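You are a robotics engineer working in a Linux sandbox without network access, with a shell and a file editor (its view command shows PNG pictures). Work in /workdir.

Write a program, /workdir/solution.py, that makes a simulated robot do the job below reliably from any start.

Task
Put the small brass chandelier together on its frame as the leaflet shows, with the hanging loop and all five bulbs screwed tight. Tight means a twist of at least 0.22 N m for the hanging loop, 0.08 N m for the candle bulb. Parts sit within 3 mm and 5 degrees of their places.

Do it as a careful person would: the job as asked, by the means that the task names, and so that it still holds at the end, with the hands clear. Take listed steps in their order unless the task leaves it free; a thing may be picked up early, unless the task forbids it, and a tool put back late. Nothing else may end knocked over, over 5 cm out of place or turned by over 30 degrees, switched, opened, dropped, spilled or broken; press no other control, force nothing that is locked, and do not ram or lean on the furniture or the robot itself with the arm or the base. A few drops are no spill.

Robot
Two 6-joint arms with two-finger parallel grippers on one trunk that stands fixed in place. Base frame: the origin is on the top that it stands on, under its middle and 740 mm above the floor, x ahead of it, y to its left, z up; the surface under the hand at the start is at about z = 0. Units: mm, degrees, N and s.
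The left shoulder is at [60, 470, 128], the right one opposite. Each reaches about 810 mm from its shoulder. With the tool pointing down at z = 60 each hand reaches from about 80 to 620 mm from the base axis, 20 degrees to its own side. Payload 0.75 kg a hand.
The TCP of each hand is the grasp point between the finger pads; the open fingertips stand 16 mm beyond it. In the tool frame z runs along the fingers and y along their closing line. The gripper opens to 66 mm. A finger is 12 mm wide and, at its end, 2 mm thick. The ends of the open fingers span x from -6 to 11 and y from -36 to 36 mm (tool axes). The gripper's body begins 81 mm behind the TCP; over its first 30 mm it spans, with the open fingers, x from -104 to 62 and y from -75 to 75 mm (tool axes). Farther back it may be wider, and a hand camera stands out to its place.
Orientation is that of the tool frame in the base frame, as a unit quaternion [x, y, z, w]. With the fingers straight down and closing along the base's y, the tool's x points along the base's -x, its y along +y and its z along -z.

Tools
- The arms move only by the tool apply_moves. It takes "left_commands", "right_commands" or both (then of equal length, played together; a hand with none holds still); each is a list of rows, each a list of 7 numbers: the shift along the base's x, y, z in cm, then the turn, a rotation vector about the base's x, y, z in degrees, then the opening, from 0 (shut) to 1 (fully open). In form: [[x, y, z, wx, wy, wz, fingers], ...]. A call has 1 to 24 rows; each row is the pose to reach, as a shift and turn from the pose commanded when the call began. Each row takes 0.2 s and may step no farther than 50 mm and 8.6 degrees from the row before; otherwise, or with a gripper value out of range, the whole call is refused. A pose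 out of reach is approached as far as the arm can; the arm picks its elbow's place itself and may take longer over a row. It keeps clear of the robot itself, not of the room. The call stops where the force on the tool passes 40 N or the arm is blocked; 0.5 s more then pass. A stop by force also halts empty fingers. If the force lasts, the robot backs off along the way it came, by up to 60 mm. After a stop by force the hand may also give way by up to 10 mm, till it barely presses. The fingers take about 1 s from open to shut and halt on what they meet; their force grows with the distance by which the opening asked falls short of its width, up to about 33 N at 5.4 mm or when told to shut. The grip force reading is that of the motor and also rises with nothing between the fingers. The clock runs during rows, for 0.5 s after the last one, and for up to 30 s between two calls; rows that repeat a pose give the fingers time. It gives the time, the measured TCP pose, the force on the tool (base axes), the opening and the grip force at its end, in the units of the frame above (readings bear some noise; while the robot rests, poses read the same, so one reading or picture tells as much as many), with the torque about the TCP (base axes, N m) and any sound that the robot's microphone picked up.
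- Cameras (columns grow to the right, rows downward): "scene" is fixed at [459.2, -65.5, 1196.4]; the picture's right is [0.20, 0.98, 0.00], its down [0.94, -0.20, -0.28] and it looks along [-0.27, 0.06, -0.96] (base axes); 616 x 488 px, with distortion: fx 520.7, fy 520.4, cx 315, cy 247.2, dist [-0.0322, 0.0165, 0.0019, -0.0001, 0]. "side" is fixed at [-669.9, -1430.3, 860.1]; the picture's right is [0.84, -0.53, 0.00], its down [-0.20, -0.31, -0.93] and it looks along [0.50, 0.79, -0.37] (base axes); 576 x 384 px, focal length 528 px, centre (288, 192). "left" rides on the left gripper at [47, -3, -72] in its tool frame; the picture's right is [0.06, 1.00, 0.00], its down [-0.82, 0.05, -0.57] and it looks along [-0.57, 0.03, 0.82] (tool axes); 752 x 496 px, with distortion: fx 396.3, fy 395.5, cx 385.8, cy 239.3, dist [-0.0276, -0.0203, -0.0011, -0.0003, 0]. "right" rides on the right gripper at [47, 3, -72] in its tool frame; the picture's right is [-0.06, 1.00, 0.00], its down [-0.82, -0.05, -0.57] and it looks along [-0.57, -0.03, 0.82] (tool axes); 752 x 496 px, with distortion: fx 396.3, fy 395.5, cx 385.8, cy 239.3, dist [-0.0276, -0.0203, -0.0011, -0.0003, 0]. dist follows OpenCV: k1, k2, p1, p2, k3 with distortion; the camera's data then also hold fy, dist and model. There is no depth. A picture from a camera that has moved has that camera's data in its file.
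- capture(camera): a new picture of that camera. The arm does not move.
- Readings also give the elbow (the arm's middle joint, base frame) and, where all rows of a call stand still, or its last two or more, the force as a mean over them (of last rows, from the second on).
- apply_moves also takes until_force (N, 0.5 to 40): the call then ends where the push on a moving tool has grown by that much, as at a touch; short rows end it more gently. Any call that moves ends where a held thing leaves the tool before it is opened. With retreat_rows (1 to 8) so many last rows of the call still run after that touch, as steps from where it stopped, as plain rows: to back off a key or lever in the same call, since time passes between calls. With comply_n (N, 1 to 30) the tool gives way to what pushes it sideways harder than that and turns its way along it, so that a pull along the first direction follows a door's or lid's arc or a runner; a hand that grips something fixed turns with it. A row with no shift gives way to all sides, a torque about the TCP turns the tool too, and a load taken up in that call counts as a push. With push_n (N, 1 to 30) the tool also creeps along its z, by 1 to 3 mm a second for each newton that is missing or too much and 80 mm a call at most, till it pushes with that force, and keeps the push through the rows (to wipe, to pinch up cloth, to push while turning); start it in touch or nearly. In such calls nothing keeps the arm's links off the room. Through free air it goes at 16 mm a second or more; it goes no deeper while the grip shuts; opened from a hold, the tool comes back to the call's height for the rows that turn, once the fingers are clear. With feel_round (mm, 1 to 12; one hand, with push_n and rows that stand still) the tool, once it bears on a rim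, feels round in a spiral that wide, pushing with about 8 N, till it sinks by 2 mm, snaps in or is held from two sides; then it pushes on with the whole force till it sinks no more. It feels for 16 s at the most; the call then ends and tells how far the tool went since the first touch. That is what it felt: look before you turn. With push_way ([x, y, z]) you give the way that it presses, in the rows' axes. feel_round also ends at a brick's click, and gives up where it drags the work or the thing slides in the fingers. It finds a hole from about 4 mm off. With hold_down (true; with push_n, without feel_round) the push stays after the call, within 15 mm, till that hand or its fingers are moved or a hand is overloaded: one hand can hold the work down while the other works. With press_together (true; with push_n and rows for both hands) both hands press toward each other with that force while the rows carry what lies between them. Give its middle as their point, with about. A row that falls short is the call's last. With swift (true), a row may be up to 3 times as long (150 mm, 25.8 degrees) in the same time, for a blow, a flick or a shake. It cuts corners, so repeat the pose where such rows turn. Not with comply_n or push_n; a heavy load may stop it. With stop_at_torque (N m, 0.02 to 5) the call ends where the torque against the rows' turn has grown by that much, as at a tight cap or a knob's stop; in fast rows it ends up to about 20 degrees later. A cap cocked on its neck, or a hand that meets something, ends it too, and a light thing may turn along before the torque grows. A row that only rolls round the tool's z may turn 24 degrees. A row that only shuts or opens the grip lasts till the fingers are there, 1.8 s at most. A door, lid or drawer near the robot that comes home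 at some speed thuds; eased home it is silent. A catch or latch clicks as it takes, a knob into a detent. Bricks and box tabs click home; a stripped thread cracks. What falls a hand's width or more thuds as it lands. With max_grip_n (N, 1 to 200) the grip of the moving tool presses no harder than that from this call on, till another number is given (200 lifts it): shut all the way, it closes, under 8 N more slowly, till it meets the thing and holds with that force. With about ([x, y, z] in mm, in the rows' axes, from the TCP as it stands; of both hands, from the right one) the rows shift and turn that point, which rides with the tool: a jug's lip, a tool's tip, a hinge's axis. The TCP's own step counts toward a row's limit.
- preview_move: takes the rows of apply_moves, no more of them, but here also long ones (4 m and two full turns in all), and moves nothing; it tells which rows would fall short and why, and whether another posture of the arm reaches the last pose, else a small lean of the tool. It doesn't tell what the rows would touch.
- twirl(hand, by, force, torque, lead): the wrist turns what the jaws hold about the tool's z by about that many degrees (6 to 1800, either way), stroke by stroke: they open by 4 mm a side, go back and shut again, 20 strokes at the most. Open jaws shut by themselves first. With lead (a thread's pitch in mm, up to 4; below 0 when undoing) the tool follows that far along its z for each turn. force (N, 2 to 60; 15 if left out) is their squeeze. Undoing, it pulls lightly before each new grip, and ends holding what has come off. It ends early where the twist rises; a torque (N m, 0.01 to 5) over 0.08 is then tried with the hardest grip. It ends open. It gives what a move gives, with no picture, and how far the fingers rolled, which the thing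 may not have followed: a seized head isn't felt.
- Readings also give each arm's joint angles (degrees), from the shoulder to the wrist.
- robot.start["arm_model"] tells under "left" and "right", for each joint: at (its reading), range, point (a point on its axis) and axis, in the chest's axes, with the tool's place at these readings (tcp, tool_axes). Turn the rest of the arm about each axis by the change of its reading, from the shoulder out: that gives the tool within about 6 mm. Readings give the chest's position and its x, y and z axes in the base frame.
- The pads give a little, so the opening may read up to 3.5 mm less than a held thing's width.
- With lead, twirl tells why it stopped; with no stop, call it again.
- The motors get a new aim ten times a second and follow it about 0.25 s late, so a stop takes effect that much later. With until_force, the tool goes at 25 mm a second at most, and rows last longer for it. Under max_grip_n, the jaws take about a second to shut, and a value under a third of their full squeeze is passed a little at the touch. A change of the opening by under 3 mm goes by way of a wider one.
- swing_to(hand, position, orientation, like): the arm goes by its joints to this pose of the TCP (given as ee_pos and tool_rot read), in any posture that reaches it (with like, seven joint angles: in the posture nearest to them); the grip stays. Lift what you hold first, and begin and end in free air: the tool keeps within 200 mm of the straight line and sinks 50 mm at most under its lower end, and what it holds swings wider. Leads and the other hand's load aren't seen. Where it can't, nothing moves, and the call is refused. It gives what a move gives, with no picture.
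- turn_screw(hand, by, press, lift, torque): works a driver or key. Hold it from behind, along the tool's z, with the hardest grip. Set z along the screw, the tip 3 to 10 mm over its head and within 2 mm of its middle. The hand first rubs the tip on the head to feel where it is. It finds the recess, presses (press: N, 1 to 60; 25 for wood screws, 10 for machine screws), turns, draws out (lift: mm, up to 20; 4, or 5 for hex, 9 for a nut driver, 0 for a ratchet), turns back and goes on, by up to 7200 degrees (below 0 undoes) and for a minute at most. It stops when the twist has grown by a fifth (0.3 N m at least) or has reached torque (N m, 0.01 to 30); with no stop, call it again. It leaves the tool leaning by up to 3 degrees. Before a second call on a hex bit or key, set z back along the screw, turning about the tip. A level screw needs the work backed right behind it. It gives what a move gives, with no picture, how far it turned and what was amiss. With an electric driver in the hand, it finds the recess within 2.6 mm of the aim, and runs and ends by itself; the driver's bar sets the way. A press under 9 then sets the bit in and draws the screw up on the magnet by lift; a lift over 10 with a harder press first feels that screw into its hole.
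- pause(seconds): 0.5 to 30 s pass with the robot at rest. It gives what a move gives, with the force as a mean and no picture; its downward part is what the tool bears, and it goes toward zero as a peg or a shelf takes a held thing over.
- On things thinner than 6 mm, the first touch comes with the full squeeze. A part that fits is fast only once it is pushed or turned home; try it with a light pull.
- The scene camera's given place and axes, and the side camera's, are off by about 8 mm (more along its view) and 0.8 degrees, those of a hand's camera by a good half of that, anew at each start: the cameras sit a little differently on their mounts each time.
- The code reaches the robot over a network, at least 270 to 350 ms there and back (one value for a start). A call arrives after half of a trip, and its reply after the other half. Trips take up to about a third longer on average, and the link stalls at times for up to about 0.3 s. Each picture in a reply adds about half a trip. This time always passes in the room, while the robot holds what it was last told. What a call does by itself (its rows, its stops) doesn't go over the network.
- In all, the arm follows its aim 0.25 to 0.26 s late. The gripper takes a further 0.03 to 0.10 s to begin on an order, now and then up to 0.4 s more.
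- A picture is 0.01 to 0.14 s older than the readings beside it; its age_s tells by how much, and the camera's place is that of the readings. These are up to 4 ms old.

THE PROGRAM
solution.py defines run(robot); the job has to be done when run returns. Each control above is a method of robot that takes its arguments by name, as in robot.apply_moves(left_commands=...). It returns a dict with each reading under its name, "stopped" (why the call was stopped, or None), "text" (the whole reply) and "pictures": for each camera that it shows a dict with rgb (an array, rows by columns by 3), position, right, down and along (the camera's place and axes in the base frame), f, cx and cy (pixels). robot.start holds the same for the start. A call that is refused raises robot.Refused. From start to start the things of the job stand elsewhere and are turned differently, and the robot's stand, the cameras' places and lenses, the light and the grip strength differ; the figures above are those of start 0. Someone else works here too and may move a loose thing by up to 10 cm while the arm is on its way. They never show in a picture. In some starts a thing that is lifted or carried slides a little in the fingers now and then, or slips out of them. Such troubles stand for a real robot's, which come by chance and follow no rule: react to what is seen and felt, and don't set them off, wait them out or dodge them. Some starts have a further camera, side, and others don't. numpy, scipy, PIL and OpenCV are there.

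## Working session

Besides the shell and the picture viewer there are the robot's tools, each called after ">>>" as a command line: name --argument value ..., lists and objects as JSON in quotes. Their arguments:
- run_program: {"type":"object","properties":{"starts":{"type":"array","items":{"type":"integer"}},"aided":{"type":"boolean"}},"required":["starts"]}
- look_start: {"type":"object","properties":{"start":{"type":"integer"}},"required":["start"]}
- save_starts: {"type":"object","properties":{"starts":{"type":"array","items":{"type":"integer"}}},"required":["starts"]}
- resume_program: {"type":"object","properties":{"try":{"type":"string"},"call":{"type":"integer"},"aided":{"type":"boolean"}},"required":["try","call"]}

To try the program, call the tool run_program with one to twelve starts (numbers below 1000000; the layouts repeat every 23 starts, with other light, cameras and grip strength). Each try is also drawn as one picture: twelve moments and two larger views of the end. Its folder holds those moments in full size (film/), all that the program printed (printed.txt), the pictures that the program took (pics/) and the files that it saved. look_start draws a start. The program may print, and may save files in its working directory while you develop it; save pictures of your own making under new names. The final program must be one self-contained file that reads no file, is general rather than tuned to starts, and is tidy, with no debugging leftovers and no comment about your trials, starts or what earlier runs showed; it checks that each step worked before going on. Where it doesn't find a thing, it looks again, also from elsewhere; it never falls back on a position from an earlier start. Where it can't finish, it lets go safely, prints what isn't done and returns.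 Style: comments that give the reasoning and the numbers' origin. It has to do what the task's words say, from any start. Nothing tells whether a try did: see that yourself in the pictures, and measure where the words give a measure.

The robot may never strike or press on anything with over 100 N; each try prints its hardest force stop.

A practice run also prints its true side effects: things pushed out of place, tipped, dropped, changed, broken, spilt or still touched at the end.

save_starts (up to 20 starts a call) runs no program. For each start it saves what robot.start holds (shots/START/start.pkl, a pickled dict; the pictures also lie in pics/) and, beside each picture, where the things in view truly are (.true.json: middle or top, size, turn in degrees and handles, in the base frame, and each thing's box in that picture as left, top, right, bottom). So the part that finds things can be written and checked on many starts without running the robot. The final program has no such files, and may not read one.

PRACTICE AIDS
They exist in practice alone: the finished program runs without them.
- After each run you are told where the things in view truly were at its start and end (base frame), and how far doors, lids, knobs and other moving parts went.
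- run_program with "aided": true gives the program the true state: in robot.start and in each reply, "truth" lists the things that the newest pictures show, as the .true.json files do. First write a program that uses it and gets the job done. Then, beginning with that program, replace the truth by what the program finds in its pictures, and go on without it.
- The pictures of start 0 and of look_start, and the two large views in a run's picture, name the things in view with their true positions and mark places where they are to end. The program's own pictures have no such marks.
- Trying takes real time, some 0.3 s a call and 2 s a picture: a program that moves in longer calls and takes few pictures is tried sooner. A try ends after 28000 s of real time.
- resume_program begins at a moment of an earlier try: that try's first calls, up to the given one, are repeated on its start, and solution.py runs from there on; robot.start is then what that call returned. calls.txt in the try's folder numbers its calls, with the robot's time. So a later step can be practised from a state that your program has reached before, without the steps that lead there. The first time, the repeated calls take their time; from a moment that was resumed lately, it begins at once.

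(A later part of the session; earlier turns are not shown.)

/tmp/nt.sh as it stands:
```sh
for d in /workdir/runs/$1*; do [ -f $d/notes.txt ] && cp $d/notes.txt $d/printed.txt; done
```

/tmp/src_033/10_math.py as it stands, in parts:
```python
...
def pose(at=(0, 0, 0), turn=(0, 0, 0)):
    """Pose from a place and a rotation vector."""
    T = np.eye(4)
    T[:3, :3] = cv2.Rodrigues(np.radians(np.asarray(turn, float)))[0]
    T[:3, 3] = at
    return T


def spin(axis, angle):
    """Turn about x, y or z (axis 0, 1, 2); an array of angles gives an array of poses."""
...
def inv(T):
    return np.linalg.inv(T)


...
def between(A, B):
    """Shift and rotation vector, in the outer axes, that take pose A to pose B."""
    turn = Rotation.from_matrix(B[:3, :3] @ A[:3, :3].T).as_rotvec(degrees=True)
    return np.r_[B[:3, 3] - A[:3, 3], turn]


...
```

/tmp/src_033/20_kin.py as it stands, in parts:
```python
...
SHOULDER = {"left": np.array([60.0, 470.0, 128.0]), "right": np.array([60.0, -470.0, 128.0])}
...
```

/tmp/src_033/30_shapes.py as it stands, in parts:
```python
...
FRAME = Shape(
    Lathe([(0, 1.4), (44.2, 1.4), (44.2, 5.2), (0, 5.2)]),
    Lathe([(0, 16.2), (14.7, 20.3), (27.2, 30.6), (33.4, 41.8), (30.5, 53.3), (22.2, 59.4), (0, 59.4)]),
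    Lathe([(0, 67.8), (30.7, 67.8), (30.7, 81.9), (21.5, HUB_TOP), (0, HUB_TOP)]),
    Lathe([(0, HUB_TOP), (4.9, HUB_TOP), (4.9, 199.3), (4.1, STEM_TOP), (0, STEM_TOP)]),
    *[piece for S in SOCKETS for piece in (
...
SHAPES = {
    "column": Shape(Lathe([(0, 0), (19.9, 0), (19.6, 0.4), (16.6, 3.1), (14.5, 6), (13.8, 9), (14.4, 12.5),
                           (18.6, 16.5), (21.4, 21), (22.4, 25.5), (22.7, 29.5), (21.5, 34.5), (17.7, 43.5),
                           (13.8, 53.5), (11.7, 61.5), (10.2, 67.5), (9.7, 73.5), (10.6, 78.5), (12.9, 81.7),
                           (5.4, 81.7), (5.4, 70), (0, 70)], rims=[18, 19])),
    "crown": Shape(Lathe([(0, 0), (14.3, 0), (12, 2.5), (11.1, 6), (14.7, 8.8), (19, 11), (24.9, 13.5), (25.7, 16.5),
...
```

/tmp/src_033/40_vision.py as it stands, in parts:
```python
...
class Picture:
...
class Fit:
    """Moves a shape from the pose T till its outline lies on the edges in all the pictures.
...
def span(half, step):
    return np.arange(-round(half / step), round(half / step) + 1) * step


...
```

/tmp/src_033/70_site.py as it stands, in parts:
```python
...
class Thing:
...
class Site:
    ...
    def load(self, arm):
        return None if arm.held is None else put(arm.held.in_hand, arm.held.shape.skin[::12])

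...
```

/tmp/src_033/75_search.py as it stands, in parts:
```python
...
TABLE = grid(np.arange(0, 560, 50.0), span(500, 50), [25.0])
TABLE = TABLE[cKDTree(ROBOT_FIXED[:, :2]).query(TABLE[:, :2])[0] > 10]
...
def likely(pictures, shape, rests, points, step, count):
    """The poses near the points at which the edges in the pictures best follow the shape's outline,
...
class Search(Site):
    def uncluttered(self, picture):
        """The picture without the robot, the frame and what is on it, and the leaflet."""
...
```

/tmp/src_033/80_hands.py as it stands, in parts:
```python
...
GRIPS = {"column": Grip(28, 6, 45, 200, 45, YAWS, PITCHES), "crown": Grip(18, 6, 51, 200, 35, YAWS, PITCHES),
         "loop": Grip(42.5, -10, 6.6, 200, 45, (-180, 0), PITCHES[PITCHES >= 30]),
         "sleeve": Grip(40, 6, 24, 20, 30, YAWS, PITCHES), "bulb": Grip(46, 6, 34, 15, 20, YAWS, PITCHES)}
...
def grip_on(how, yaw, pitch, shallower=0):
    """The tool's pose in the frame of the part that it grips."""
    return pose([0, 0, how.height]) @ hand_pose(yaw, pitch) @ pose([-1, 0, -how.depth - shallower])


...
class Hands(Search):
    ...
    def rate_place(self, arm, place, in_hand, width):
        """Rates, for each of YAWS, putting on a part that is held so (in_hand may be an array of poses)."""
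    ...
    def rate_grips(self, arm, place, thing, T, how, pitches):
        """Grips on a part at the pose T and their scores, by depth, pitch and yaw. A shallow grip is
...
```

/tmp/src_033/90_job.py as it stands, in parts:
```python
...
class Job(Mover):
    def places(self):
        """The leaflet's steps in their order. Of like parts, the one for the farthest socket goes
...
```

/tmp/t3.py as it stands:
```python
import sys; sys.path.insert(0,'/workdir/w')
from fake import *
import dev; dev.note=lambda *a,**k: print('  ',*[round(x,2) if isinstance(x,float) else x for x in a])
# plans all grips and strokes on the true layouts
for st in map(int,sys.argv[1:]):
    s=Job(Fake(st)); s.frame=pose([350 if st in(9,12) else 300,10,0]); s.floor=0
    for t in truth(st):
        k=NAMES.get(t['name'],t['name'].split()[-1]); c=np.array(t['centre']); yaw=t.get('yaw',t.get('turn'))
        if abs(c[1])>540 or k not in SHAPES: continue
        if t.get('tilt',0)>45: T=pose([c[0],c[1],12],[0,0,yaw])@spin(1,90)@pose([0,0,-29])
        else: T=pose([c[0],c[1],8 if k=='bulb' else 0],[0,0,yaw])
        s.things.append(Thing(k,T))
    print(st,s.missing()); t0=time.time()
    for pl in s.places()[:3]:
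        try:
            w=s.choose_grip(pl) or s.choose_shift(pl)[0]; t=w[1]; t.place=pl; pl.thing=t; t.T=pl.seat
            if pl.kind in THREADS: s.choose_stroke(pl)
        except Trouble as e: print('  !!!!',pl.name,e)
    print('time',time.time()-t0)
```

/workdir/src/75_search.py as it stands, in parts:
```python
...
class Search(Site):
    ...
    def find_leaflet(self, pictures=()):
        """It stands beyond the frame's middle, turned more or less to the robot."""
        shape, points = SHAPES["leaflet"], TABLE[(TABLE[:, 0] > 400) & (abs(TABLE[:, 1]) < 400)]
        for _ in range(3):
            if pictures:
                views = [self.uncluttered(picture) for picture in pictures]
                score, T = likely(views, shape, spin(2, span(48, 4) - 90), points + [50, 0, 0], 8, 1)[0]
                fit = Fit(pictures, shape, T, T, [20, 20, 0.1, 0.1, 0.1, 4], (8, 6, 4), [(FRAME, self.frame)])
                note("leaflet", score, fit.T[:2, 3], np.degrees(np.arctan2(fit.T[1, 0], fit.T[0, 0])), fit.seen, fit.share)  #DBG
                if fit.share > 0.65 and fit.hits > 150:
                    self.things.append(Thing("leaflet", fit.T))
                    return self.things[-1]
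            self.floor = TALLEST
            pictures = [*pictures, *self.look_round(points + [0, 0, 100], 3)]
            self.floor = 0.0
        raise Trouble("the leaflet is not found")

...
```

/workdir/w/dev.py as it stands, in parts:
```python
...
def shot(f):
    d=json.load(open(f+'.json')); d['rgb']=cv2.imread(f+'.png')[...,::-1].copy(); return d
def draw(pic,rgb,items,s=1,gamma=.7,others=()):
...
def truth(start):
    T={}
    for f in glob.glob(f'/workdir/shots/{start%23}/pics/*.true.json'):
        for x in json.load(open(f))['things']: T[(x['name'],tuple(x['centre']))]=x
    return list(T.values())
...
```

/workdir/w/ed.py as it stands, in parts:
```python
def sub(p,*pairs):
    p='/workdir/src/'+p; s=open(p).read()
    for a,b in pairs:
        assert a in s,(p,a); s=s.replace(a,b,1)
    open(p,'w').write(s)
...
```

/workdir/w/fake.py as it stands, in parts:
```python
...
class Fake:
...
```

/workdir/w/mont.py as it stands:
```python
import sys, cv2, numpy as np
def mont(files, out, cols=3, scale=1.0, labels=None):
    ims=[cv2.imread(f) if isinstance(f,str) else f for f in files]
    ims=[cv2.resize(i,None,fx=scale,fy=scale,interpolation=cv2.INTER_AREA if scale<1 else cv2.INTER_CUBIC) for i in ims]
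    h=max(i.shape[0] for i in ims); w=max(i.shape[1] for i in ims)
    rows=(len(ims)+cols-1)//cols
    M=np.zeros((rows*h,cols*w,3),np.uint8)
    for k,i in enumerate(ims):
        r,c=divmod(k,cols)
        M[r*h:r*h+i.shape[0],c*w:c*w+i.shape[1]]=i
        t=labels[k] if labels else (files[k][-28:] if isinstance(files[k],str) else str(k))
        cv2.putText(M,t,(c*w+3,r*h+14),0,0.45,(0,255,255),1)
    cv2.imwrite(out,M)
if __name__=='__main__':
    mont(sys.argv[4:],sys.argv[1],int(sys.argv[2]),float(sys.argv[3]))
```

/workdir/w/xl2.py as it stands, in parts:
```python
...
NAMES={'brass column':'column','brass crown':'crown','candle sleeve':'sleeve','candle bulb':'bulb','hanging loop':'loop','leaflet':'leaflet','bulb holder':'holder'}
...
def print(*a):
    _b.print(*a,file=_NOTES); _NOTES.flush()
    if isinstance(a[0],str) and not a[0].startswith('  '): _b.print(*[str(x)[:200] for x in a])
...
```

```bash
cd /workdir; sh /tmp/nt.sh 034; cat runs/034_start111/printed.txt | cut -c1-200; echo; awk '/DONE crown/{p=1} p' runs/034_start3015/printed.txt | grep -E "SHIFT|GRIP|shut|set down|found" | cut -c1-160 | head -30; export OMP_NUM_THREADS=1; python3 /tmp/t3.py 0 1 2 3 4 5 6 7 8 | grep -E "^[0-9]|loop|SHIFT|!!"
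```

```text
3 overview [272.2  18.8  -0. ] [ 0.   0.  -0.5] 335 0.9 
27 frame [300.6  13.7   0. ] [1, 1, 1, 1, 1, 1, 1, 1, 1, 1] 
27 leaflet 0.25 [ 554.9 -254.5] -88.75 596 0.54 
41 leaflet 0.28 [ 555.7 -263. ] -89.27 1343 0.41 
57 leaflet 0.3 [ 555.7 -262.8] -89.23 2035 0.42 
Stopped: the leaflet is not found. Not done: all
cpu 173 calls 71

107 SHIFT left [191.2 466.8  -0.1] up 1.0 pitch -20.0 to [330. 390.   0.] [0. 0. 1.] 174.41 
114  shut 33.9 [-1.1  0.5 -0.2  0.4  0.4  0.6] 
123  set down [-0.8  2.   0.4 -0.1  0.1 -0. ] [-1.1 -0.3  1. ] 33.9 
hanging loop: the loop had to be set down elsewhere first
127 SHIFT left [328.6 394.4   0.7] up 1.0 pitch 0.0 to [120.  120.1   0.7] [-0. -0.  1.] 182.92 
136  shut 34.0 [ 0.5  0.9  0.2 -0.1 -0.2 -0.1] 
145  set down [ 0.3 -0.8 -1.3 -0.1 -0.   0.1] [-0.2 -0.8  1. ] 34.0 
hanging loop: the loop had to be set down elsewhere first
149 SHIFT left [120.7 119.4  -0.3] up 1.0 pitch 0.0 to [330.  390.1  -0.3] [ 0. -0.  1.] 183.04 
159  shut 34.0 [ 0.5 -0.4 -0.2  0.2 -0.   0.3] 
167  set down [-1.2  0.6  0.   0.2  0.2 -0. ] [-1.3  0.2  0.6] 34.0 
hanging loop: the loop had to be set down elsewhere first
171 SHIFT left [328.4 393.1  -0.5] up 1.0 pitch 5.0 to [119.9 119.9  -0.5] [0. 0. 1.] 182.97 
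180  shut 34.3 [ 1.1  0.7  0.6 -0.  -0.4  0.1] 
188  set down [-0.2  0.2 -0.6 -0.   0.2  0. ] [-1.1 -0.1  7.6] 34.3 
hanging loop: the loop had to be set down elsewhere first
192 SHIFT left [120.1 121.   -0.8] up 1.0 pitch 0.0 to [330.  390.   -0.8] [-0. -0.  1.] 183.0 
202  shut 33.9 [-0.8 -0.4 -0.6 -0.1 -0.1  0.1] 
211  set down [-0.4  0.3  0.2  0.2  0.3 -0.3] [-1.1  0.5 -0.3] 33.9 
hanging loop: the loop had to be set down elsewhere first
215 SHIFT left [327.4 390.1  -0.9] up 1.0 pitch 30.0 to [120.  120.1  -0.9] [-0. -0.  1.] 182.97 
224  shut 34.3 [ 0.5 -0.8  0.5 -0.   0.2 -0.4] 
233  set down [ 0.2  1.1 -0.6  0.4  0.2  0.2] [-2.7  2.6 10.1] 34.7 
hanging loop: the loop had to be set down elsewhere first
237 SHIFT left [119.4 122.5  -1.2] up 1.0 pitch 25.0 to [330.  390.   -1.2] [-0. -0.  1.] 183.01 
247  shut 33.4 [ 0.4 -1.7 -0.9 -0.4  0.2  0.2] 
268 found loop [120.  121.7  26. ] up 1.0 score 0.58 457 0.93 
268 SHIFT left [120.  121.7  -0.3] up 1.0 pitch 30.0 to [330.  390.   -0.3] [0. 0. 1.] 183.01 
277  shut 33.9 [-0.  -0.4  0.3 -0.1 -0.1  0. ] 
286  set down [-1.2 -0.  -1.3  0.2  0.3 -0.1] [ 0.4 -0.5  1.8] 33.9 
0 {}
   GRIP hanging loop left [313. 314.   0.] up 1.0 pitch 45.0 depth -10.0 score 42.63
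1 {}
   GRIP hanging loop left [280. 337.   0.] up 1.0 pitch 45.0 depth -10.0 score 42.47
2 {}
   SHIFT left [187. 468.   0.] up 1.0 pitch -15.0 to [330.02 390.01   0.  ] [0. 0. 1.] 170.13
3 {}
   GRIP hanging loop left [305. 461.   0.] up 1.0 pitch 45.0 depth -10.0 score 35.87
4 {}
   GRIP hanging loop left [328. 472.   0.] up 1.0 pitch 45.0 depth -10.0 score 41.89
5 {}
   GRIP hanging loop left [231. 441.   0.] up 1.0 pitch 40.0 depth -10.0 score 39.38
6 {}
   GRIP hanging loop left [382. 305.   0.] up 1.0 pitch 40.0 depth -10.0 score 36.95
7 {}
   GRIP hanging loop left [433. 312.   0.] up 1.0 pitch 45.0 depth -10.0 score 42.63
8 {}
   GRIP hanging loop left [255. 425.   0.] up 1.0 pitch 35.0 depth -10.0 score 41.5
```

View /workdir/runs/034_start111/film.png

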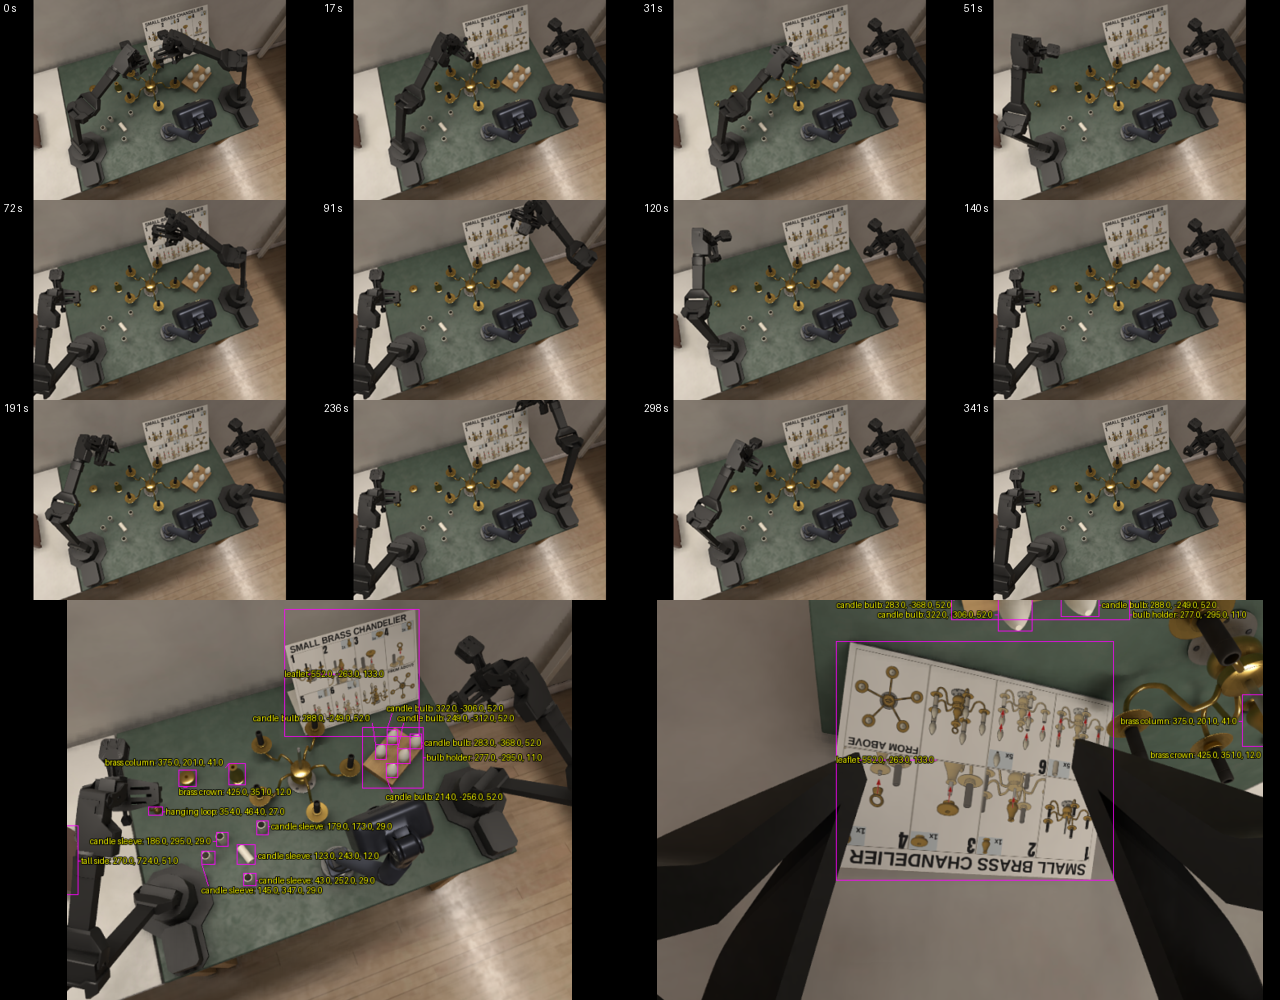

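```bash
cd /workdir; cat w/rp.py; cat w/dev.py; grep -h "leaflet 0" runs/03[0-4]*/printed.txt | awk '{printf "%s/%s  ", $(NF-1), $NF}'
```

```text
# replays a run offline with its own solution.py and pickles the job's state at each call of the named methods
import sys,pickle,glob,json,cv2,numpy as np,os
class End(BaseException): pass
class Replay:
    class Refused(Exception): pass
    def __init__(s,run):
        s.d=f'/workdir/runs/{run}'; s.L=pickle.load(open(s.d+'/log.pkl','rb')); s.i=0
        st=int(run.split('start')[1]); fs=sorted(glob.glob(s.d+'/pics/*.png'),key=lambda f:int(os.path.basename(f).split('_')[0]))
        s.fs=[f for f in fs if not os.path.basename(f).startswith('000_')]
        s.start=pickle.load(open(f'/workdir/shots/{st}/start.pkl','rb'))
    def __getattr__(s,name):
        def f(**kw):
            if s.i>=len(s.L): raise End
            e=s.L[s.i]; s.i+=1; assert e['name']==name,(s.i,e['name'],name); r=dict(e['r'])
            if name=='capture':
                f=s.fs.pop(0); d=json.load(open(f[:-4]+'.json')); d['rgb']=cv2.imread(f)[...,::-1].copy(); d['file']=f; r['pictures']={kw['camera']:d}
            return r
        return f
if __name__=='__main__':
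    run=sys.argv[1]; stop=int(sys.argv[2]); G={'__name__':'sol'}; exec(open(f'/workdir/runs/{run}/solution.py').read(),G)
    os.chdir('/tmp'); R=Replay(run); D=[]
    P=G['Picture']; init=P.__init__
    def i2(s,shot): init(s,shot); s.file=shot.get('file')
    P.__init__=i2
    def snap(job,pictures,tag):
        D.append(dict(tag=tag,n=R.i,frame=job.frame,err=[a.error for a in job.arms],things=[(t.kind,t.T,bool(t.place)) for t in job.things],truth=job.robot.truth,
            pics=[dict(file=p.file,T=p.T,robot=p.robot,free=p.free.astype(bool),hand=p.arm.hand if p.arm else None) for p in pictures]))
        pickle.dump(D,open(f'/tmp/ds_{run}.pkl','wb'))
        if len(D)>=stop: raise End
    S=G['Search']; idf=S.identify; lk=G['likely']
    def identify(job,pictures,points): snap(job,pictures,'identify'); idf(job,pictures,points)
    S.identify=identify
    def likely(pictures,shape,*a):
        if shape is G['SHAPES']['leaflet']: f=sys._getframe(1).f_locals; snap(f['self'],f['pictures'],'leaflet')
        return lk(pictures,shape,*a)
    G['likely']=likely
    try: G['_run'](G['Spy'](R))
    except End: pass
import pickle,sys,json,glob,os,time; sys.path.insert(0,'/workdir/w')
from mont import mont
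for _f in sorted(glob.glob('/workdir/src/[0-9]*.py')): exec(compile(open(_f).read(),_f,'exec'))
np.set_printoptions(precision=2,suppress=True,linewidth=220)
def shot(f):
    d=json.load(open(f+'.json')); d['rgb']=cv2.imread(f+'.png')[...,::-1].copy(); return d
def draw(pic,rgb,items,s=1,gamma=.7,others=()):
    im=(255*(rgb[...,::-1]/255)**gamma).astype(np.uint8); im[pic.free<.5]=(im[pic.free<.5]*[1,.8,.8]+[50,0,0]).clip(0,255)
    im=cv2.resize(im,None,fx=s,fy=s,interpolation=cv2.INTER_CUBIC)
    for shape,T in items:
        X,t=pic.outline(shape,T,others,4)
        if not len(X): continue
        u,n=pic.crossing(X,t); k=(abs(u-300).max(1)<500); u=u[k]; n=n[k]
        if not len(u): continue
        d,st=pic.edges(u,n,3)
        for p,dd,ss in zip(u,d,st): cv2.circle(im,tuple(np.round(((p+.5)*s-.5)*16).astype(int)),14,(0,255,0) if abs(dd)<1.2 and ss>3 else (0,0,255),-1,cv2.LINE_AA,4)
    return im
def truth(start):
    T={}
    for f in glob.glob(f'/workdir/shots/{start%23}/pics/*.true.json'):
        for x in json.load(open(f))['things']: T[(x['name'],tuple(x['centre']))]=x
    return list(T.values())
NAMES={'brass column':'column','brass crown':'crown','candle sleeve':'sleeve','candle bulb':'bulb','hanging loop':'loop'}
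def note(*a,**k): pass
526/0.78  739/0.8  950/0.79  720/0.86  590/0.9  894/0.89  509/0.69  584/0.9  528/0.8  750/0.81  993/0.82  496/0.99  527/0.76  487/0.87  615/0.84  796/0.87  726/0.85  766/0.81  624/0.82  745/0.87  737/0.89  785/0.86  432/0.9  905/0.87  631/0.72  741/0.91  596/0.54  1343/0.41  2035/0.42  842/0.97  443/0.82  798/0.82  554/0.88  568/0.75  572/0.7  580/0.91  
```

>>> save_starts --starts '[111]'

```text
shots/111: start.pkl, pics/000_scene.true.json, pics/000_right.true.json, pics/000_left.true.json, pics/000_side.true.json
```

```bash
cd /workdir/w; export OMP_NUM_THREADS=1; python3 rp.py 034_start111 2 >/dev/null; cat > /tmp/t30.py <<'E'
import sys; sys.path.insert(0,'/workdir/w')
from dev import *
D=pickle.load(open('/tmp/ds_034_start111.pkl','rb'))[-1]
P=[];R=[]
for p in D['pics']:
    s=shot(p['file'][:-4]); q=Picture(s); q.T=p['T']; q.free=p['free'].astype(np.float32); P.append(q); R.append(s['rgb'])
sh=SHAPES['leaflet']; T=pose([555.7,-263,0],[0,0,-89.3]); oth=[(FRAME,D['frame'])]
for spread in ([20,20,.1,.1,.1,4],[20,20,5,1,1,4]):
    f=Fit(P,sh,T,T,spread,(8,6,4),oth); print(between(T,f.T),f.seen,f.share)
f=Fit(P,sh,T,T,[20,20,.1,.1,.1,4],(8,6,4),oth); ims=[]
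for q,r,p in zip(P,R,D['pics']):
    g=Fit([q],sh,f.T,f.T,[.01]*6,(4,),oth); h=Fit([q],sh,f.T,f.T,[5,5,5,1,1,1],(8,6,4),oth)
    print(p['hand'],g.seen,round(g.share,2),round(h.share,2),between(f.T,h.T))
    if g.seen>100: ims.append(cv2.resize(draw(q,r,[(sh,f.T)],1,others=oth),(752,496)))
ims=ims[:6]
while len(ims)%2: ims.append(0*ims[0])
cv2.imwrite('/tmp/a.png',np.vstack([np.hstack(ims[i:i+2]) for i in range(0,len(ims),2)]))
E
python3 /tmp/t30.py
```

```text
[-0.21 -1.37 -0.16 -0.21 -0.05  0.43] 1335 0.6254681647940075
[-0.05 -0.53 -1.43 -0.04  0.39  0.69] 1332 0.6681681681681682
None 116 0.27 0.69 [-0.25  4.5  -4.32 -0.31 -0.98 -0.22]
left 28 0.11 0.88 [-0.65 -1.76  0.1   0.13 -0.02  0.14]
left 26 0.35 1.0 [-0.25 -1.59  0.12  0.06  0.    0.14]
left 79 0.49 0.99 [ 2.01  3.62 -1.96 -0.29  0.14  0.04]
left 0 0.0 0.0 [-0.  0.  0. -0.  0.  0.]
left 46 0.54 1.0 [ 0.33  2.32 -2.24 -0.27 -0.02  0.21]
right 45 0.62 1.0 [ 0.31 -1.29  0.21  0.04  0.    0.28]
right 120 0.62 0.98 [-0.29 -0.32 -0.05  0.35  0.05  0.46]
right 47 0.55 0.82 [ 0.76  0.07  0.77 -0.19  0.07  0.21]
right 76 0.78 0.91 [-0.06 -1.25 -0.79 -0.09  0.02  0.33]
right 0 0.0 0.0 [-0.  0.  0. -0.  0.  0.]
left 76 0.91 0.99 [-0.64  1.9  -2.2  -0.28 -0.23  0.32]
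left 70 0.34 1.0 [-0.19  4.43 -2.17 -0.22 -0.28  0.37]
left 56 0.7 1.0 [-1.57  2.82 -1.87 -0.26 -0.07  0.29]
right 176 0.82 0.88 [ 1.13 -0.99 -0.67  0.1  -0.01  0.44]
right 187 0.7 0.88 [ 0.05  0.42 -1.32  0.23  0.22  0.44]
right 186 0.78 0.82 [ 0.42  0.07 -1.95  0.2   0.54  0.48]
```

View /tmp/a.png

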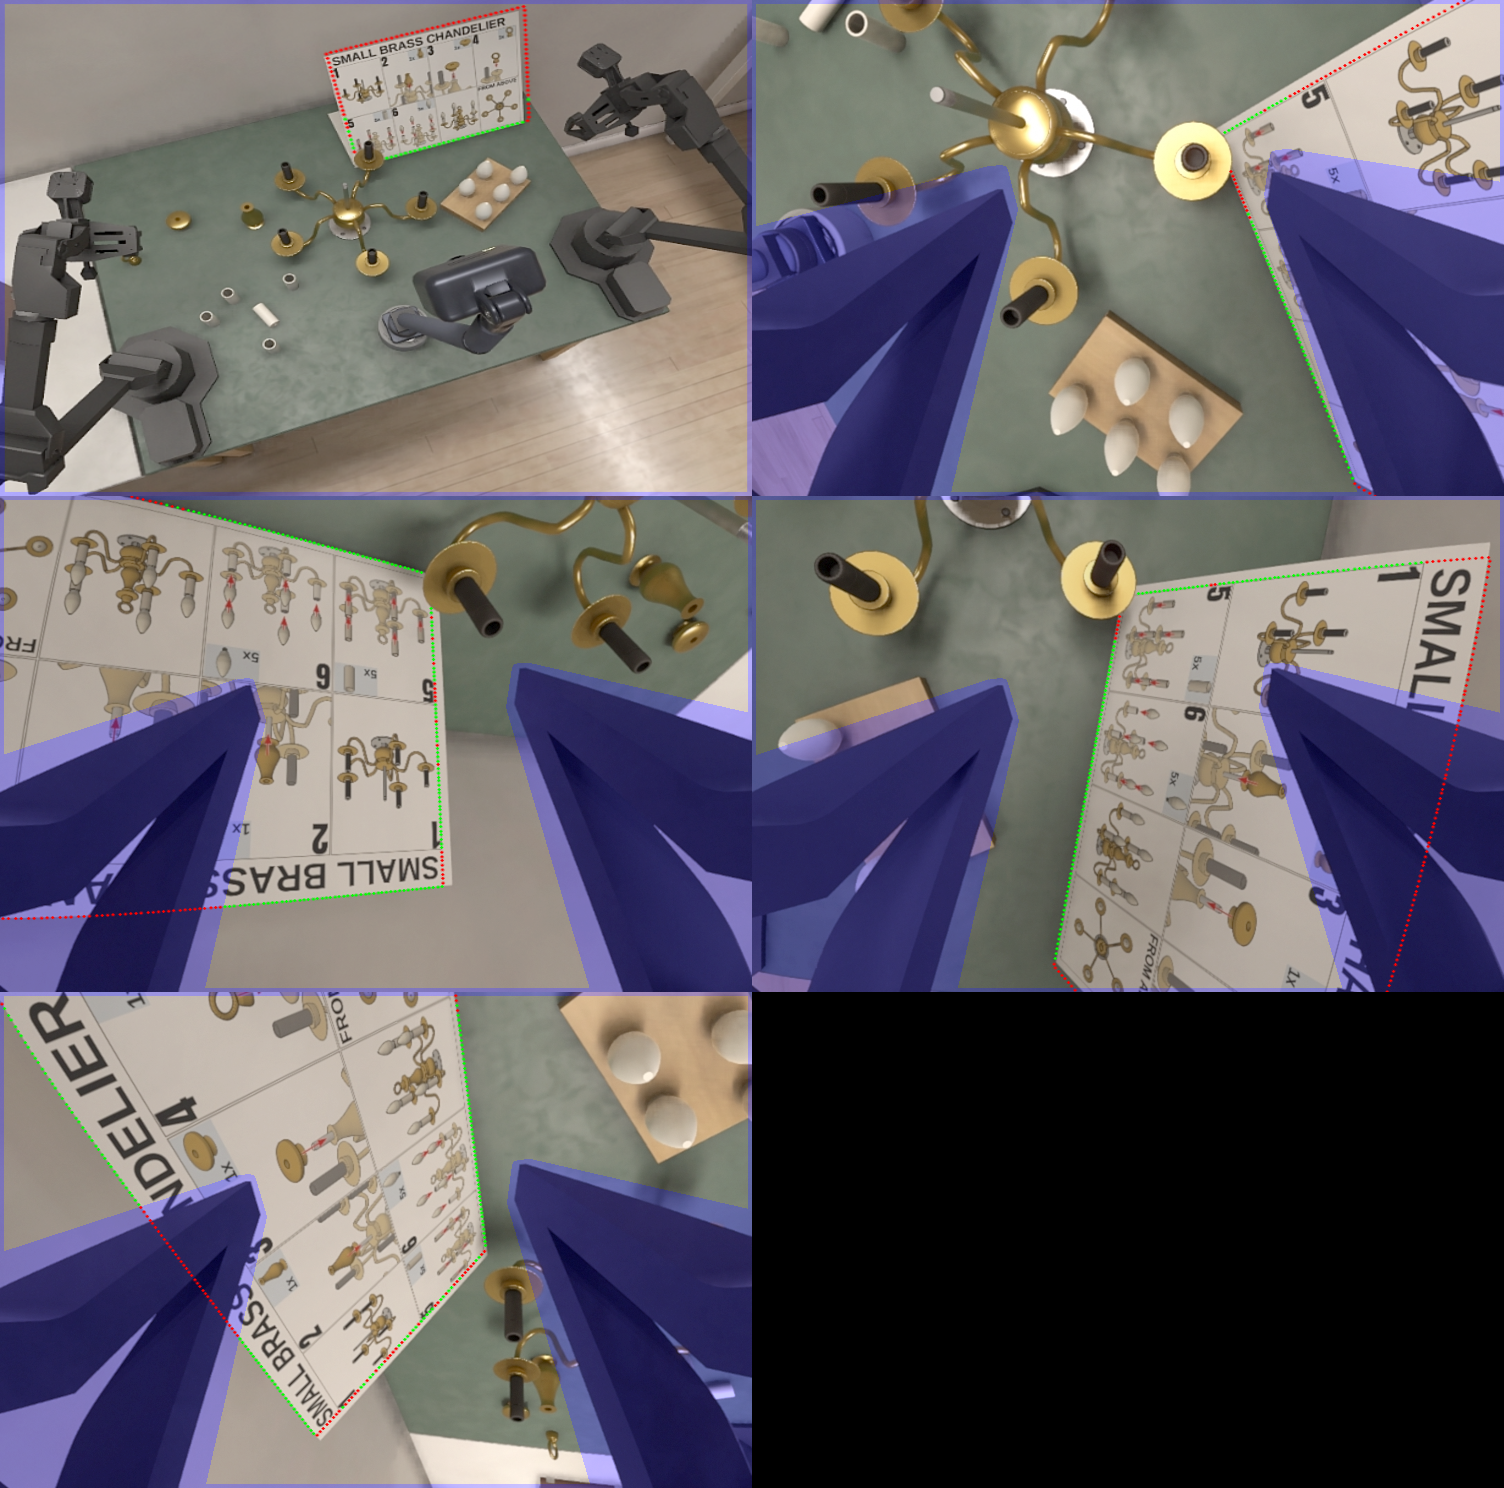

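```bash
cd /workdir/w; export OMP_NUM_THREADS=1; ls /tmp/ds_*.pkl | tr '\n' ' '; ls /workdir/shots | tr '\n' ' '; cat > /tmp/t31.py <<'E'
import sys; sys.path.insert(0,'/workdir/w')
from dev import *
for fn in sys.argv[1:]:
  for D in pickle.load(open(fn,'rb')):
    if D['tag']!='leaflet': continue
    st=int(fn.split('start')[1][:-4]); P=[]
    for p in D['pics']:
        s=shot(p['file'][:-4]); q=Picture(s); q.T=p['T']; q.free=p['free'].astype(np.float32); q.robot=p['robot']; P.append(q)
    sh=SHAPES['leaflet']; oth=[(FRAME,D['frame'])]
    S=Search.__new__(Search); S.frame=D['frame']; S.things=[]
    views=[S.uncluttered(p) for p in P]; points=TABLE[(TABLE[:, 0] > 400) & (abs(TABLE[:, 1]) < 400)]
    L=likely(views, sh, spin(2, span(48, 4) - 90), points + [50, 0, 0], 8, 3)
    tr=[t for t in truth(st) if t['name']=='leaflet'][0]; c=np.array(tr['centre'][:2])+D['frame'][:2,3]-[350 if st%23 in(9,12) else 300,10]
    out=[]
    for k,(sc,T) in enumerate(L):
        old=Fit(P,sh,T,T,[20,20,.1,.1,.1,4],(8,6,4),oth)
        t0=time.time()
        fits=[Fit(P,sh,T@pose([d,0,0]),T,[20,20,1,.3,.3,4],(8,8,6,6,4,4),oth,guess=T) for d in (0,-8,8)]
        f=max(fits,key=lambda f:f.hits)
        out.append(f"sc {sc:.2f} old {old.share:.2f} {old.T[:2,3]-c if k==0 else ''} new {[round(x.share,2) for x in fits]} {f.hits} {f.T[:2,3]-c}" if k==0 else f"| {sc:.2f} {f.share:.2f} {f.hits} d{np.linalg.norm(f.T[:2,3]-c):.0f}")
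    print(fn[8:-4],len(P),*out,flush=True)
E
python3 /tmp/t31.py /tmp/ds_034_start111.pkl
```

```text
/tmp/ds_029_start1.pkl /tmp/ds_029_start15.pkl /tmp/ds_029_start2.pkl /tmp/ds_029_start7.pkl /tmp/ds_034_start111.pkl 0 1 10 1000 1003 11 111 12 13 14 15 16 17 18 19 2 20 21 22 23 3 32 4 42 5 500019 55 6 65 7 777777 8 9 034_start111 11 sc 0.25 old 0.54 [2.3  4.78] new [0.76, 0.49, 0.75] 452 [2.25 2.91] | 0.18 0.66 245 d108 | 0.16 0.46 123 d184
034_start111 17 sc 0.28 old 0.41 [ 2.89 -3.86] new [0.67, 0.88, 0.61] 1183 [2.33 2.96] | 0.24 0.72 666 d107 | 0.20 0.55 360 d188
```

```bash
cd /workdir/w; export OMP_NUM_THREADS=1; time (printf "%s\n" 033_start8 033_start14 033_start16 033_start17 033_start18 032_start13 032_start5 032_start6 032_start10 032_start11 031_start12 031_start15 031_start3 031_start4 | xargs -P2 -I{} sh -c 'python3 rp.py {} 2 >/dev/null 2>&1'); ls /tmp/ds_03*.pkl | xargs -P2 -n4 python3 /tmp/t31.py
```

```text
031_start12 11 sc 0.31 old 0.79 [ 0.24 -1.11] new [0.93, 0.93, 0.82] 511 [-0.6  -0.28] | 0.21 0.79 278 d108 | 0.20 0.75 253 d210
032_start10 11 sc 0.30 old 0.87 [-2.09 -1.95] new [0.87, 0.87, 0.71] 688 [-2.36 -2.28] | 0.21 0.74 502 d113 | 0.16 0.49 438 d104
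031_start15 11 sc 0.37 old 0.79 [-2.67 -0.95] new [0.86, 0.6, 0.9] 931 [-2.67 -1.98] | 0.22 0.78 539 d112 | 0.19 0.55 558 d75
032_start11 11 sc 0.33 old 0.85 [1.47 1.41] new [0.92, 0.93, 0.83] 678 [1.08 1.7 ] | 0.22 0.81 422 d107 | 0.18 0.52 444 d111
031_start3 11 sc 0.25 old 0.76 [2.9  2.58] new [0.82, 0.81, 0.74] 467 [1.38 2.19] | 0.16 0.63 170 d105 | 0.12 0.40 271 d106
032_start13 11 sc 0.32 old 0.81 [0.12 0.12] new [0.88, 0.56, 0.8] 676 [-0.73 -0.4 ] | 0.17 0.72 471 d111 | 0.15 0.48 414 d69
031_start4 11 sc 0.25 old 0.82 [-0.31  0.2 ] new [0.89, 0.71, 0.79] 439 [-0.67  0.07] | 0.19 0.76 312 d110 | 0.13 0.45 314 d104
032_start5 11 sc 0.29 old 0.82 [-0.77 -0.14] new [0.87, 0.82, 0.68] 542 [-1.93 -0.82] | 0.22 0.72 345 d112 | 0.16 0.43 328 d90
032_start6 11 sc 0.32 old 0.87 [1.33 1.29] new [0.91, 0.78, 0.73] 669 [0.44 1.03] | 0.23 0.79 358 d110 | 0.16 0.32 296 d211
033_start18 11 sc 0.27 old 0.72 [1.07 1.77] new [0.84, 0.57, 0.67] 533 [1.12 1.8 ] | 0.22 0.72 326 d107 | 0.14 0.41 352 d109
033_start14 11 sc 0.30 old 0.86 [-0.74 -0.71] new [0.94, 0.58, 0.94] 741 [-1.55 -1.28] | 0.22 0.75 446 d109 | 0.19 0.69 263 d210
033_start8 11 sc 0.31 old 0.91 [0.14 0.73] new [0.93, 0.68, 0.74] 691 [0.02 0.7 ] | 0.21 0.77 402 d110 | 0.19 0.71 289 d208
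033_start16 11 sc 0.31 old 0.90 [1.73 2.2 ] new [0.97, 0.97, 0.97] 417 [1.38 1.61] | 0.19 0.77 327 d107 | 0.17 0.80 228 d207
034_start111 11 sc 0.25 old 0.54 [2.3  4.78] new [0.76, 0.49, 0.75] 452 [2.25 2.91] | 0.18 0.66 245 d108 | 0.16 0.46 123 d184
033_start17 11 sc 0.31 old 0.87 [-1.32 -0.7 ] new [0.92, 0.84, 0.78] 829 [-1.39 -0.87] | 0.22 0.73 514 d109 | 0.18 0.60 548 d106
Still running in the background as job /tmp/bash_jobs.1000/050538eeb543 (pid 9549).
real	7m52.455s
user	15m5.553s
sys	0m6.199s
```

```bash
cd /workdir; export OMP_NUM_THREADS=1; python3 - <<'E'
import sys; sys.path.insert(0,'w')
from ed import sub
sub('75_search',("""                fit = Fit(pictures, shape, T, T, [20, 20, 0.1, 0.1, 0.1, 4], (8, 6, 4), [(FRAME, self.frame)])
""","""                # A printed line runs 6 mm inside each side, and a fit that starts near it may stay there.
                fit = max([Fit(pictures, shape, T @ pose([x, 0, 0]), T, [20, 20, 1, 0.3, 0.3, 4], (8, 8, 6, 6, 4, 4),
                               [(FRAME, self.frame)], guess=T) for x in (0, -8, 8)], key=lambda fit: fit.hits)
"""),("if fit.share > 0.65 and fit.hits > 150:","if fit.share > 0.6 and fit.hits > 150:"))
E
cat w/ed.py; cat > /tmp/t32.py <<'E'
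import sys; sys.path.insert(0,'/workdir/w')
from fake import *
st=2
s=Job(Fake(st)); s.frame=pose([300,10,0]); s.floor=0
for t in truth(st):
    k=NAMES.get(t['name'],t['name'].split()[-1]); c=np.array(t['centre']); yaw=t.get('yaw',t.get('turn'))
    if abs(c[1])>540 or k not in SHAPES: continue
    s.things.append(Thing(k,pose([c[0],c[1],8 if k=='bulb' else 0],[0,0,yaw])))
P=s.places()
for pl in P[:2]:
    t=[t for t in s.things if t.kind==pl.kind][0]; t.place=pl; t.T=pl.seat
t=[t for t in s.things if t.kind=='loop'][0]; pl=P[2]; how=GRIPS['loop']
print(s.rate_place(s.left, pl, inv(grip_on(how, 0, how.pitches)), how.width).max(1))
for at in ([330,390,0],[120,120,0]):
  print(at,np.degrees(np.arctan2(*(SHOULDER['left']-at)[1::-1])))
  for yaw in range(0,180,15):
    t.T=pose(at,[0,0,yaw]); g,sc=s.rate_grips(s.left,pl,t,t.T,how,how.pitches); print(yaw,sc.max((0,2)).round())
E
python3 /tmp/t32.py
```

```text
def sub(p,*pairs):
    p='/workdir/src/'+p; s=open(p).read()
    for a,b in pairs:
        assert a in s,(p,a); s=s.replace(a,b,1)
    open(p,'w').write(s)
def cut(p,a,b,new):
    p='/workdir/src/'+p; s=open(p).read(); i=s.index(a); j=s.index(b,i) if b else len(s); open(p,'w').write(s[:i]+new+s[j:])
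[21.5  21.5  21.5  21.13 20.4  19.24 19.45 19.59]
[330, 390, 0] 163.49563861824498
0 [ 15.  10.  15.  16.  10. -99. -99. -99.]
15 [ 18.  18.  19.  19.  16.  15. -99. -99.]
30 [21. 21. 21. 21. 21. 19. 17. 15.]
45 [22. 22. 20. 20. 19. 19. 18. 17.]
60 [22. 22. 22. 21. 20. 20. 19. 17.]
75 [22. 22. 22. 22. 21. 21. 20. 18.]
90 [22. 22. 22. 22. 22. 21. 20. 17.]
105 [22. 22. 22. 22. 22. 21. 19. 16.]
120 [20. 21. 21. 21. 20. 20. 18. 15.]
135 [17. 17. 18. 19. 18. 17. 16.  8.]
150 [ 10. -99. -99.  15.   6. -99. -99. -99.]
165 [-99. -99. -99. -99. -99. -99. -99. -99.]
[120, 120, 0] 99.7275785514016
0 [ 22.  22.  22.  18.  14.  11. -99. -99.]
15 [ 22.  22.  15. -99. -99. -99. -99. -99.]
30 [ 22.  22.  11. -99. -99. -99. -99. -99.]
45 [ 22.  11. -99. -99. -99. -99. -99. -99.]
60 [ 19.  15.   9. -99. -99. -99. -99. -99.]
75 [ 16.  16.  14.  13.  12.  14. -99. -99.]
90 [-99. -99. -99. -99. -99. -99. -99. -99.]
105 [-99. -99. -99. -99. -99. -99. -99. -99.]
120 [ 16.  15.  15.  16.  17.  11. -99. -99.]
135 [ 19.  18.  19.  20.  16.   7. -99. -99.]
150 [21. 22. 22. 22. 22. 17. 13.  9.]
165 [22. 22. 22. 22. 22. 22. 22. 19.]Traceback (most recent call last):
  File "<stdin>", line 3, in <module>
  File "/workdir/w/ed.py", line 2, in sub
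    p='/workdir/src/'+p; s=open(p).read()
                           ~~~~^^^
FileNotFoundError: [Errno 2] No such file or directory: '/workdir/src/75_search'
```

```bash
cd /workdir; export OMP_NUM_THREADS=1; tail -3 /tmp/bash_jobs.1000/050538eeb543/stdout; python3 - <<'E'
import sys; sys.path.insert(0,'w')
from ed import sub
sub('75_search.py',("""                fit = Fit(pictures, shape, T, T, [20, 20, 0.1, 0.1, 0.1, 4], (8, 6, 4), [(FRAME, self.frame)])
""","""                # A printed line runs 6 mm inside each side, and a fit that starts near it may stay there.
                fit = max([Fit(pictures, shape, T @ pose([x, 0, 0]), T, [20, 20, 1, 0.3, 0.3, 4], (8, 8, 6, 6, 4, 4),
                               [(FRAME, self.frame)], guess=T) for x in (0, -8, 8)], key=lambda fit: fit.hits)
"""),("if fit.share > 0.65 and fit.hits > 150:","if fit.share > 0.6 and fit.hits > 150:"))
E
cat /tmp/t19.py; grep -h SHIFT runs/030_start2/printed.txt runs/029_start2/printed.txt; grep -h "GRIP hang" runs/030_start2/printed.txt; diff /tmp/src_031/80_hands.py src/80_hands.py | head -40
```

```text
034_start111 11 sc 0.25 old 0.54 [2.3  4.78] new [0.76, 0.49, 0.75] 452 [2.25 2.91] | 0.18 0.66 245 d108 | 0.16 0.46 123 d184
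033_start17 11 sc 0.31 old 0.87 [-1.32 -0.7 ] new [0.92, 0.84, 0.78] 829 [-1.39 -0.87] | 0.22 0.73 514 d109 | 0.18 0.60 548 d106
034_start111 17 sc 0.28 old 0.41 [ 2.89 -3.86] new [0.67, 0.88, 0.61] 1183 [2.33 2.96] | 0.24 0.72 666 d107 | 0.20 0.55 360 d188
import sys; sys.path.insert(0,'/workdir/w')
from fake import *
import dev; dev.note=lambda *a,**k: print('  ',*[round(x,2) if isinstance(x,float) else x for x in a]) if V else None
V=int(os.environ.get('V',1))
def world(st):
    s=Job(Fake(st)); s.frame=pose([350 if st in(9,12) else 300,10,0]); s.floor=0
    for t in truth(st):
        k=NAMES.get(t['name'],t['name'].split()[-1]); c=np.array(t['centre']); yaw=t.get('yaw',t.get('turn'))
        if abs(c[1])>540 or k not in SHAPES: continue
        T=pose([c[0],c[1],12],[0,0,yaw])@spin(1,90)@pose([0,0,-29]) if t.get('tilt',0)>45 else pose([c[0],c[1],8 if k=='bulb' else 0],[0,0,yaw])
        s.things.append(Thing(k,T))
    return s
if __name__=='__main__':
  rng=np.random.default_rng(int(os.environ.get('SEED',1)))
  for idx in map(int,sys.argv[2:]):
    for i in range(int(sys.argv[1])):
        st=rng.integers(23); s=world(st); PL=s.places(); pl=PL[idx]
        if s.missing(): continue
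        for p in PL[:idx]:
            t=next(t for t in s.things if t.kind==p.kind and not t.place); t.place=p; t.T=p.seat
        def pick(place,arm,thing,T,how,grip): thing.T=T; s.th=thing
        def pb(arm):
            T=s.th.spare_spot; s.th.T=T
            if s.th.kind=='crown' and 0<T[2,2]<.5: s.th.T=pose([*T[:2,3],0])@max(LYING['crown'],key=lambda U:U[:3,2]@T[:3,2])
        s.pick=pick; s.set_down=pb; s.spot=lambda *a:True
        mine=[t for t in s.things if t.kind==pl.kind and not t.place]; th=mine[0]; T0=th.T
        for t in mine[1:]: s.things.remove(t)
        while 1:
            xy=T0[:2,3]+rng.normal(size=2)*60; L=LYING[pl.kind]; th.T=pose([*xy,0])@L[-1 if os.environ.get('UP') else rng.integers(len(L))]
            if s.room(s.left,th).tree.query(put(th.T,th.shape.skin[::10]))[0].min()>3: break
        print(st,pl.kind,xy.round(),end=' ' if not V else '\n'); t0=time.time()
        try:
            for k in range(4):
                if s.choose_grip(pl): print('   ok',k,round(time.time()-t0)); break
                s.shift_part(pl)
            else: print('   !!!! loops')
        except Trouble as e: print('   !!!!',e)
112 SHIFT left [192.5 467.2  -0.1] up 1.0 pitch -20.0 to [360.  420.   -0.1] [-0. -0.  1.] 72.16 
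129 GRIP hanging loop left [360.  420.   -0.1] up 1.0 pitch 45.0 depth 1.0 score 41.91 
9,10c9,11
< # part's rim as an ellipse, which tells its tilt. The loop is held by the flat sides of its ring,
< # and the fingers hide its foot if the pitch is under 30 degrees.
---
> # part's rim as an ellipse, which tells its tilt. The loop is held by the flat sides of its ring. As the
> # fingers meet at their ends first, they reach through to its far side, above its foot; they hide
> # the foot if the pitch is under 30 degrees.
14c15
<          "loop": Grip(34, 1, 6.6, 200, 45, (-180, 0), PITCHES[PITCHES >= 30]),
---
>          "loop": Grip(42.5, -10, 6.6, 200, 45, (-180, 0), PITCHES[PITCHES >= 30]),
18c19
< BY_RING = Grip(34, 1, 37.5, 200, 45, (-90, 90), None)
---
> BY_RING = Grip(34, 1, 37.5, 200, 45, (-90, 90), PITCHES[PITCHES >= 0])
19a21,22
> # A crown that lies on its head has its rim 5 mm over the table, so only the fingers' ends can take it.
> BY_RIM = GRIPS["crown"]._replace(height=14.5)
25a29,31
> # With the play of the part and of the pads, a part that is on reads up to 5 mm off its place's axis.
> # One that has gone down beside its stem or socket pushes the hand farther aside.
> MOST_OFF = 6.5
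122c128
<             return self.start_thread()
---
>             return self.foot()[0] < MOST_OFF and self.start_thread()
126c132,133
<         return self.height() < place.rest + 15  # if it binds this far down, it slides home once it is let go
---
>         # If it binds this far down, it slides home once it is let go.
>         return self.foot()[0] < MOST_OFF and self.height() < place.rest + 15
144a152,158
>     def comes_off(self):
>         """Lifts the part for another try. One that stays down has caught its thread after all."""
>         for z in (12, 22):
>             self.go(self.place.mouth + z, speed=10)
>         self.tell("lifted")  #DBG
>         return self.height() > self.place.mouth + 6 or self.place.kind not in THREADS
> 
164,165c178,179
```

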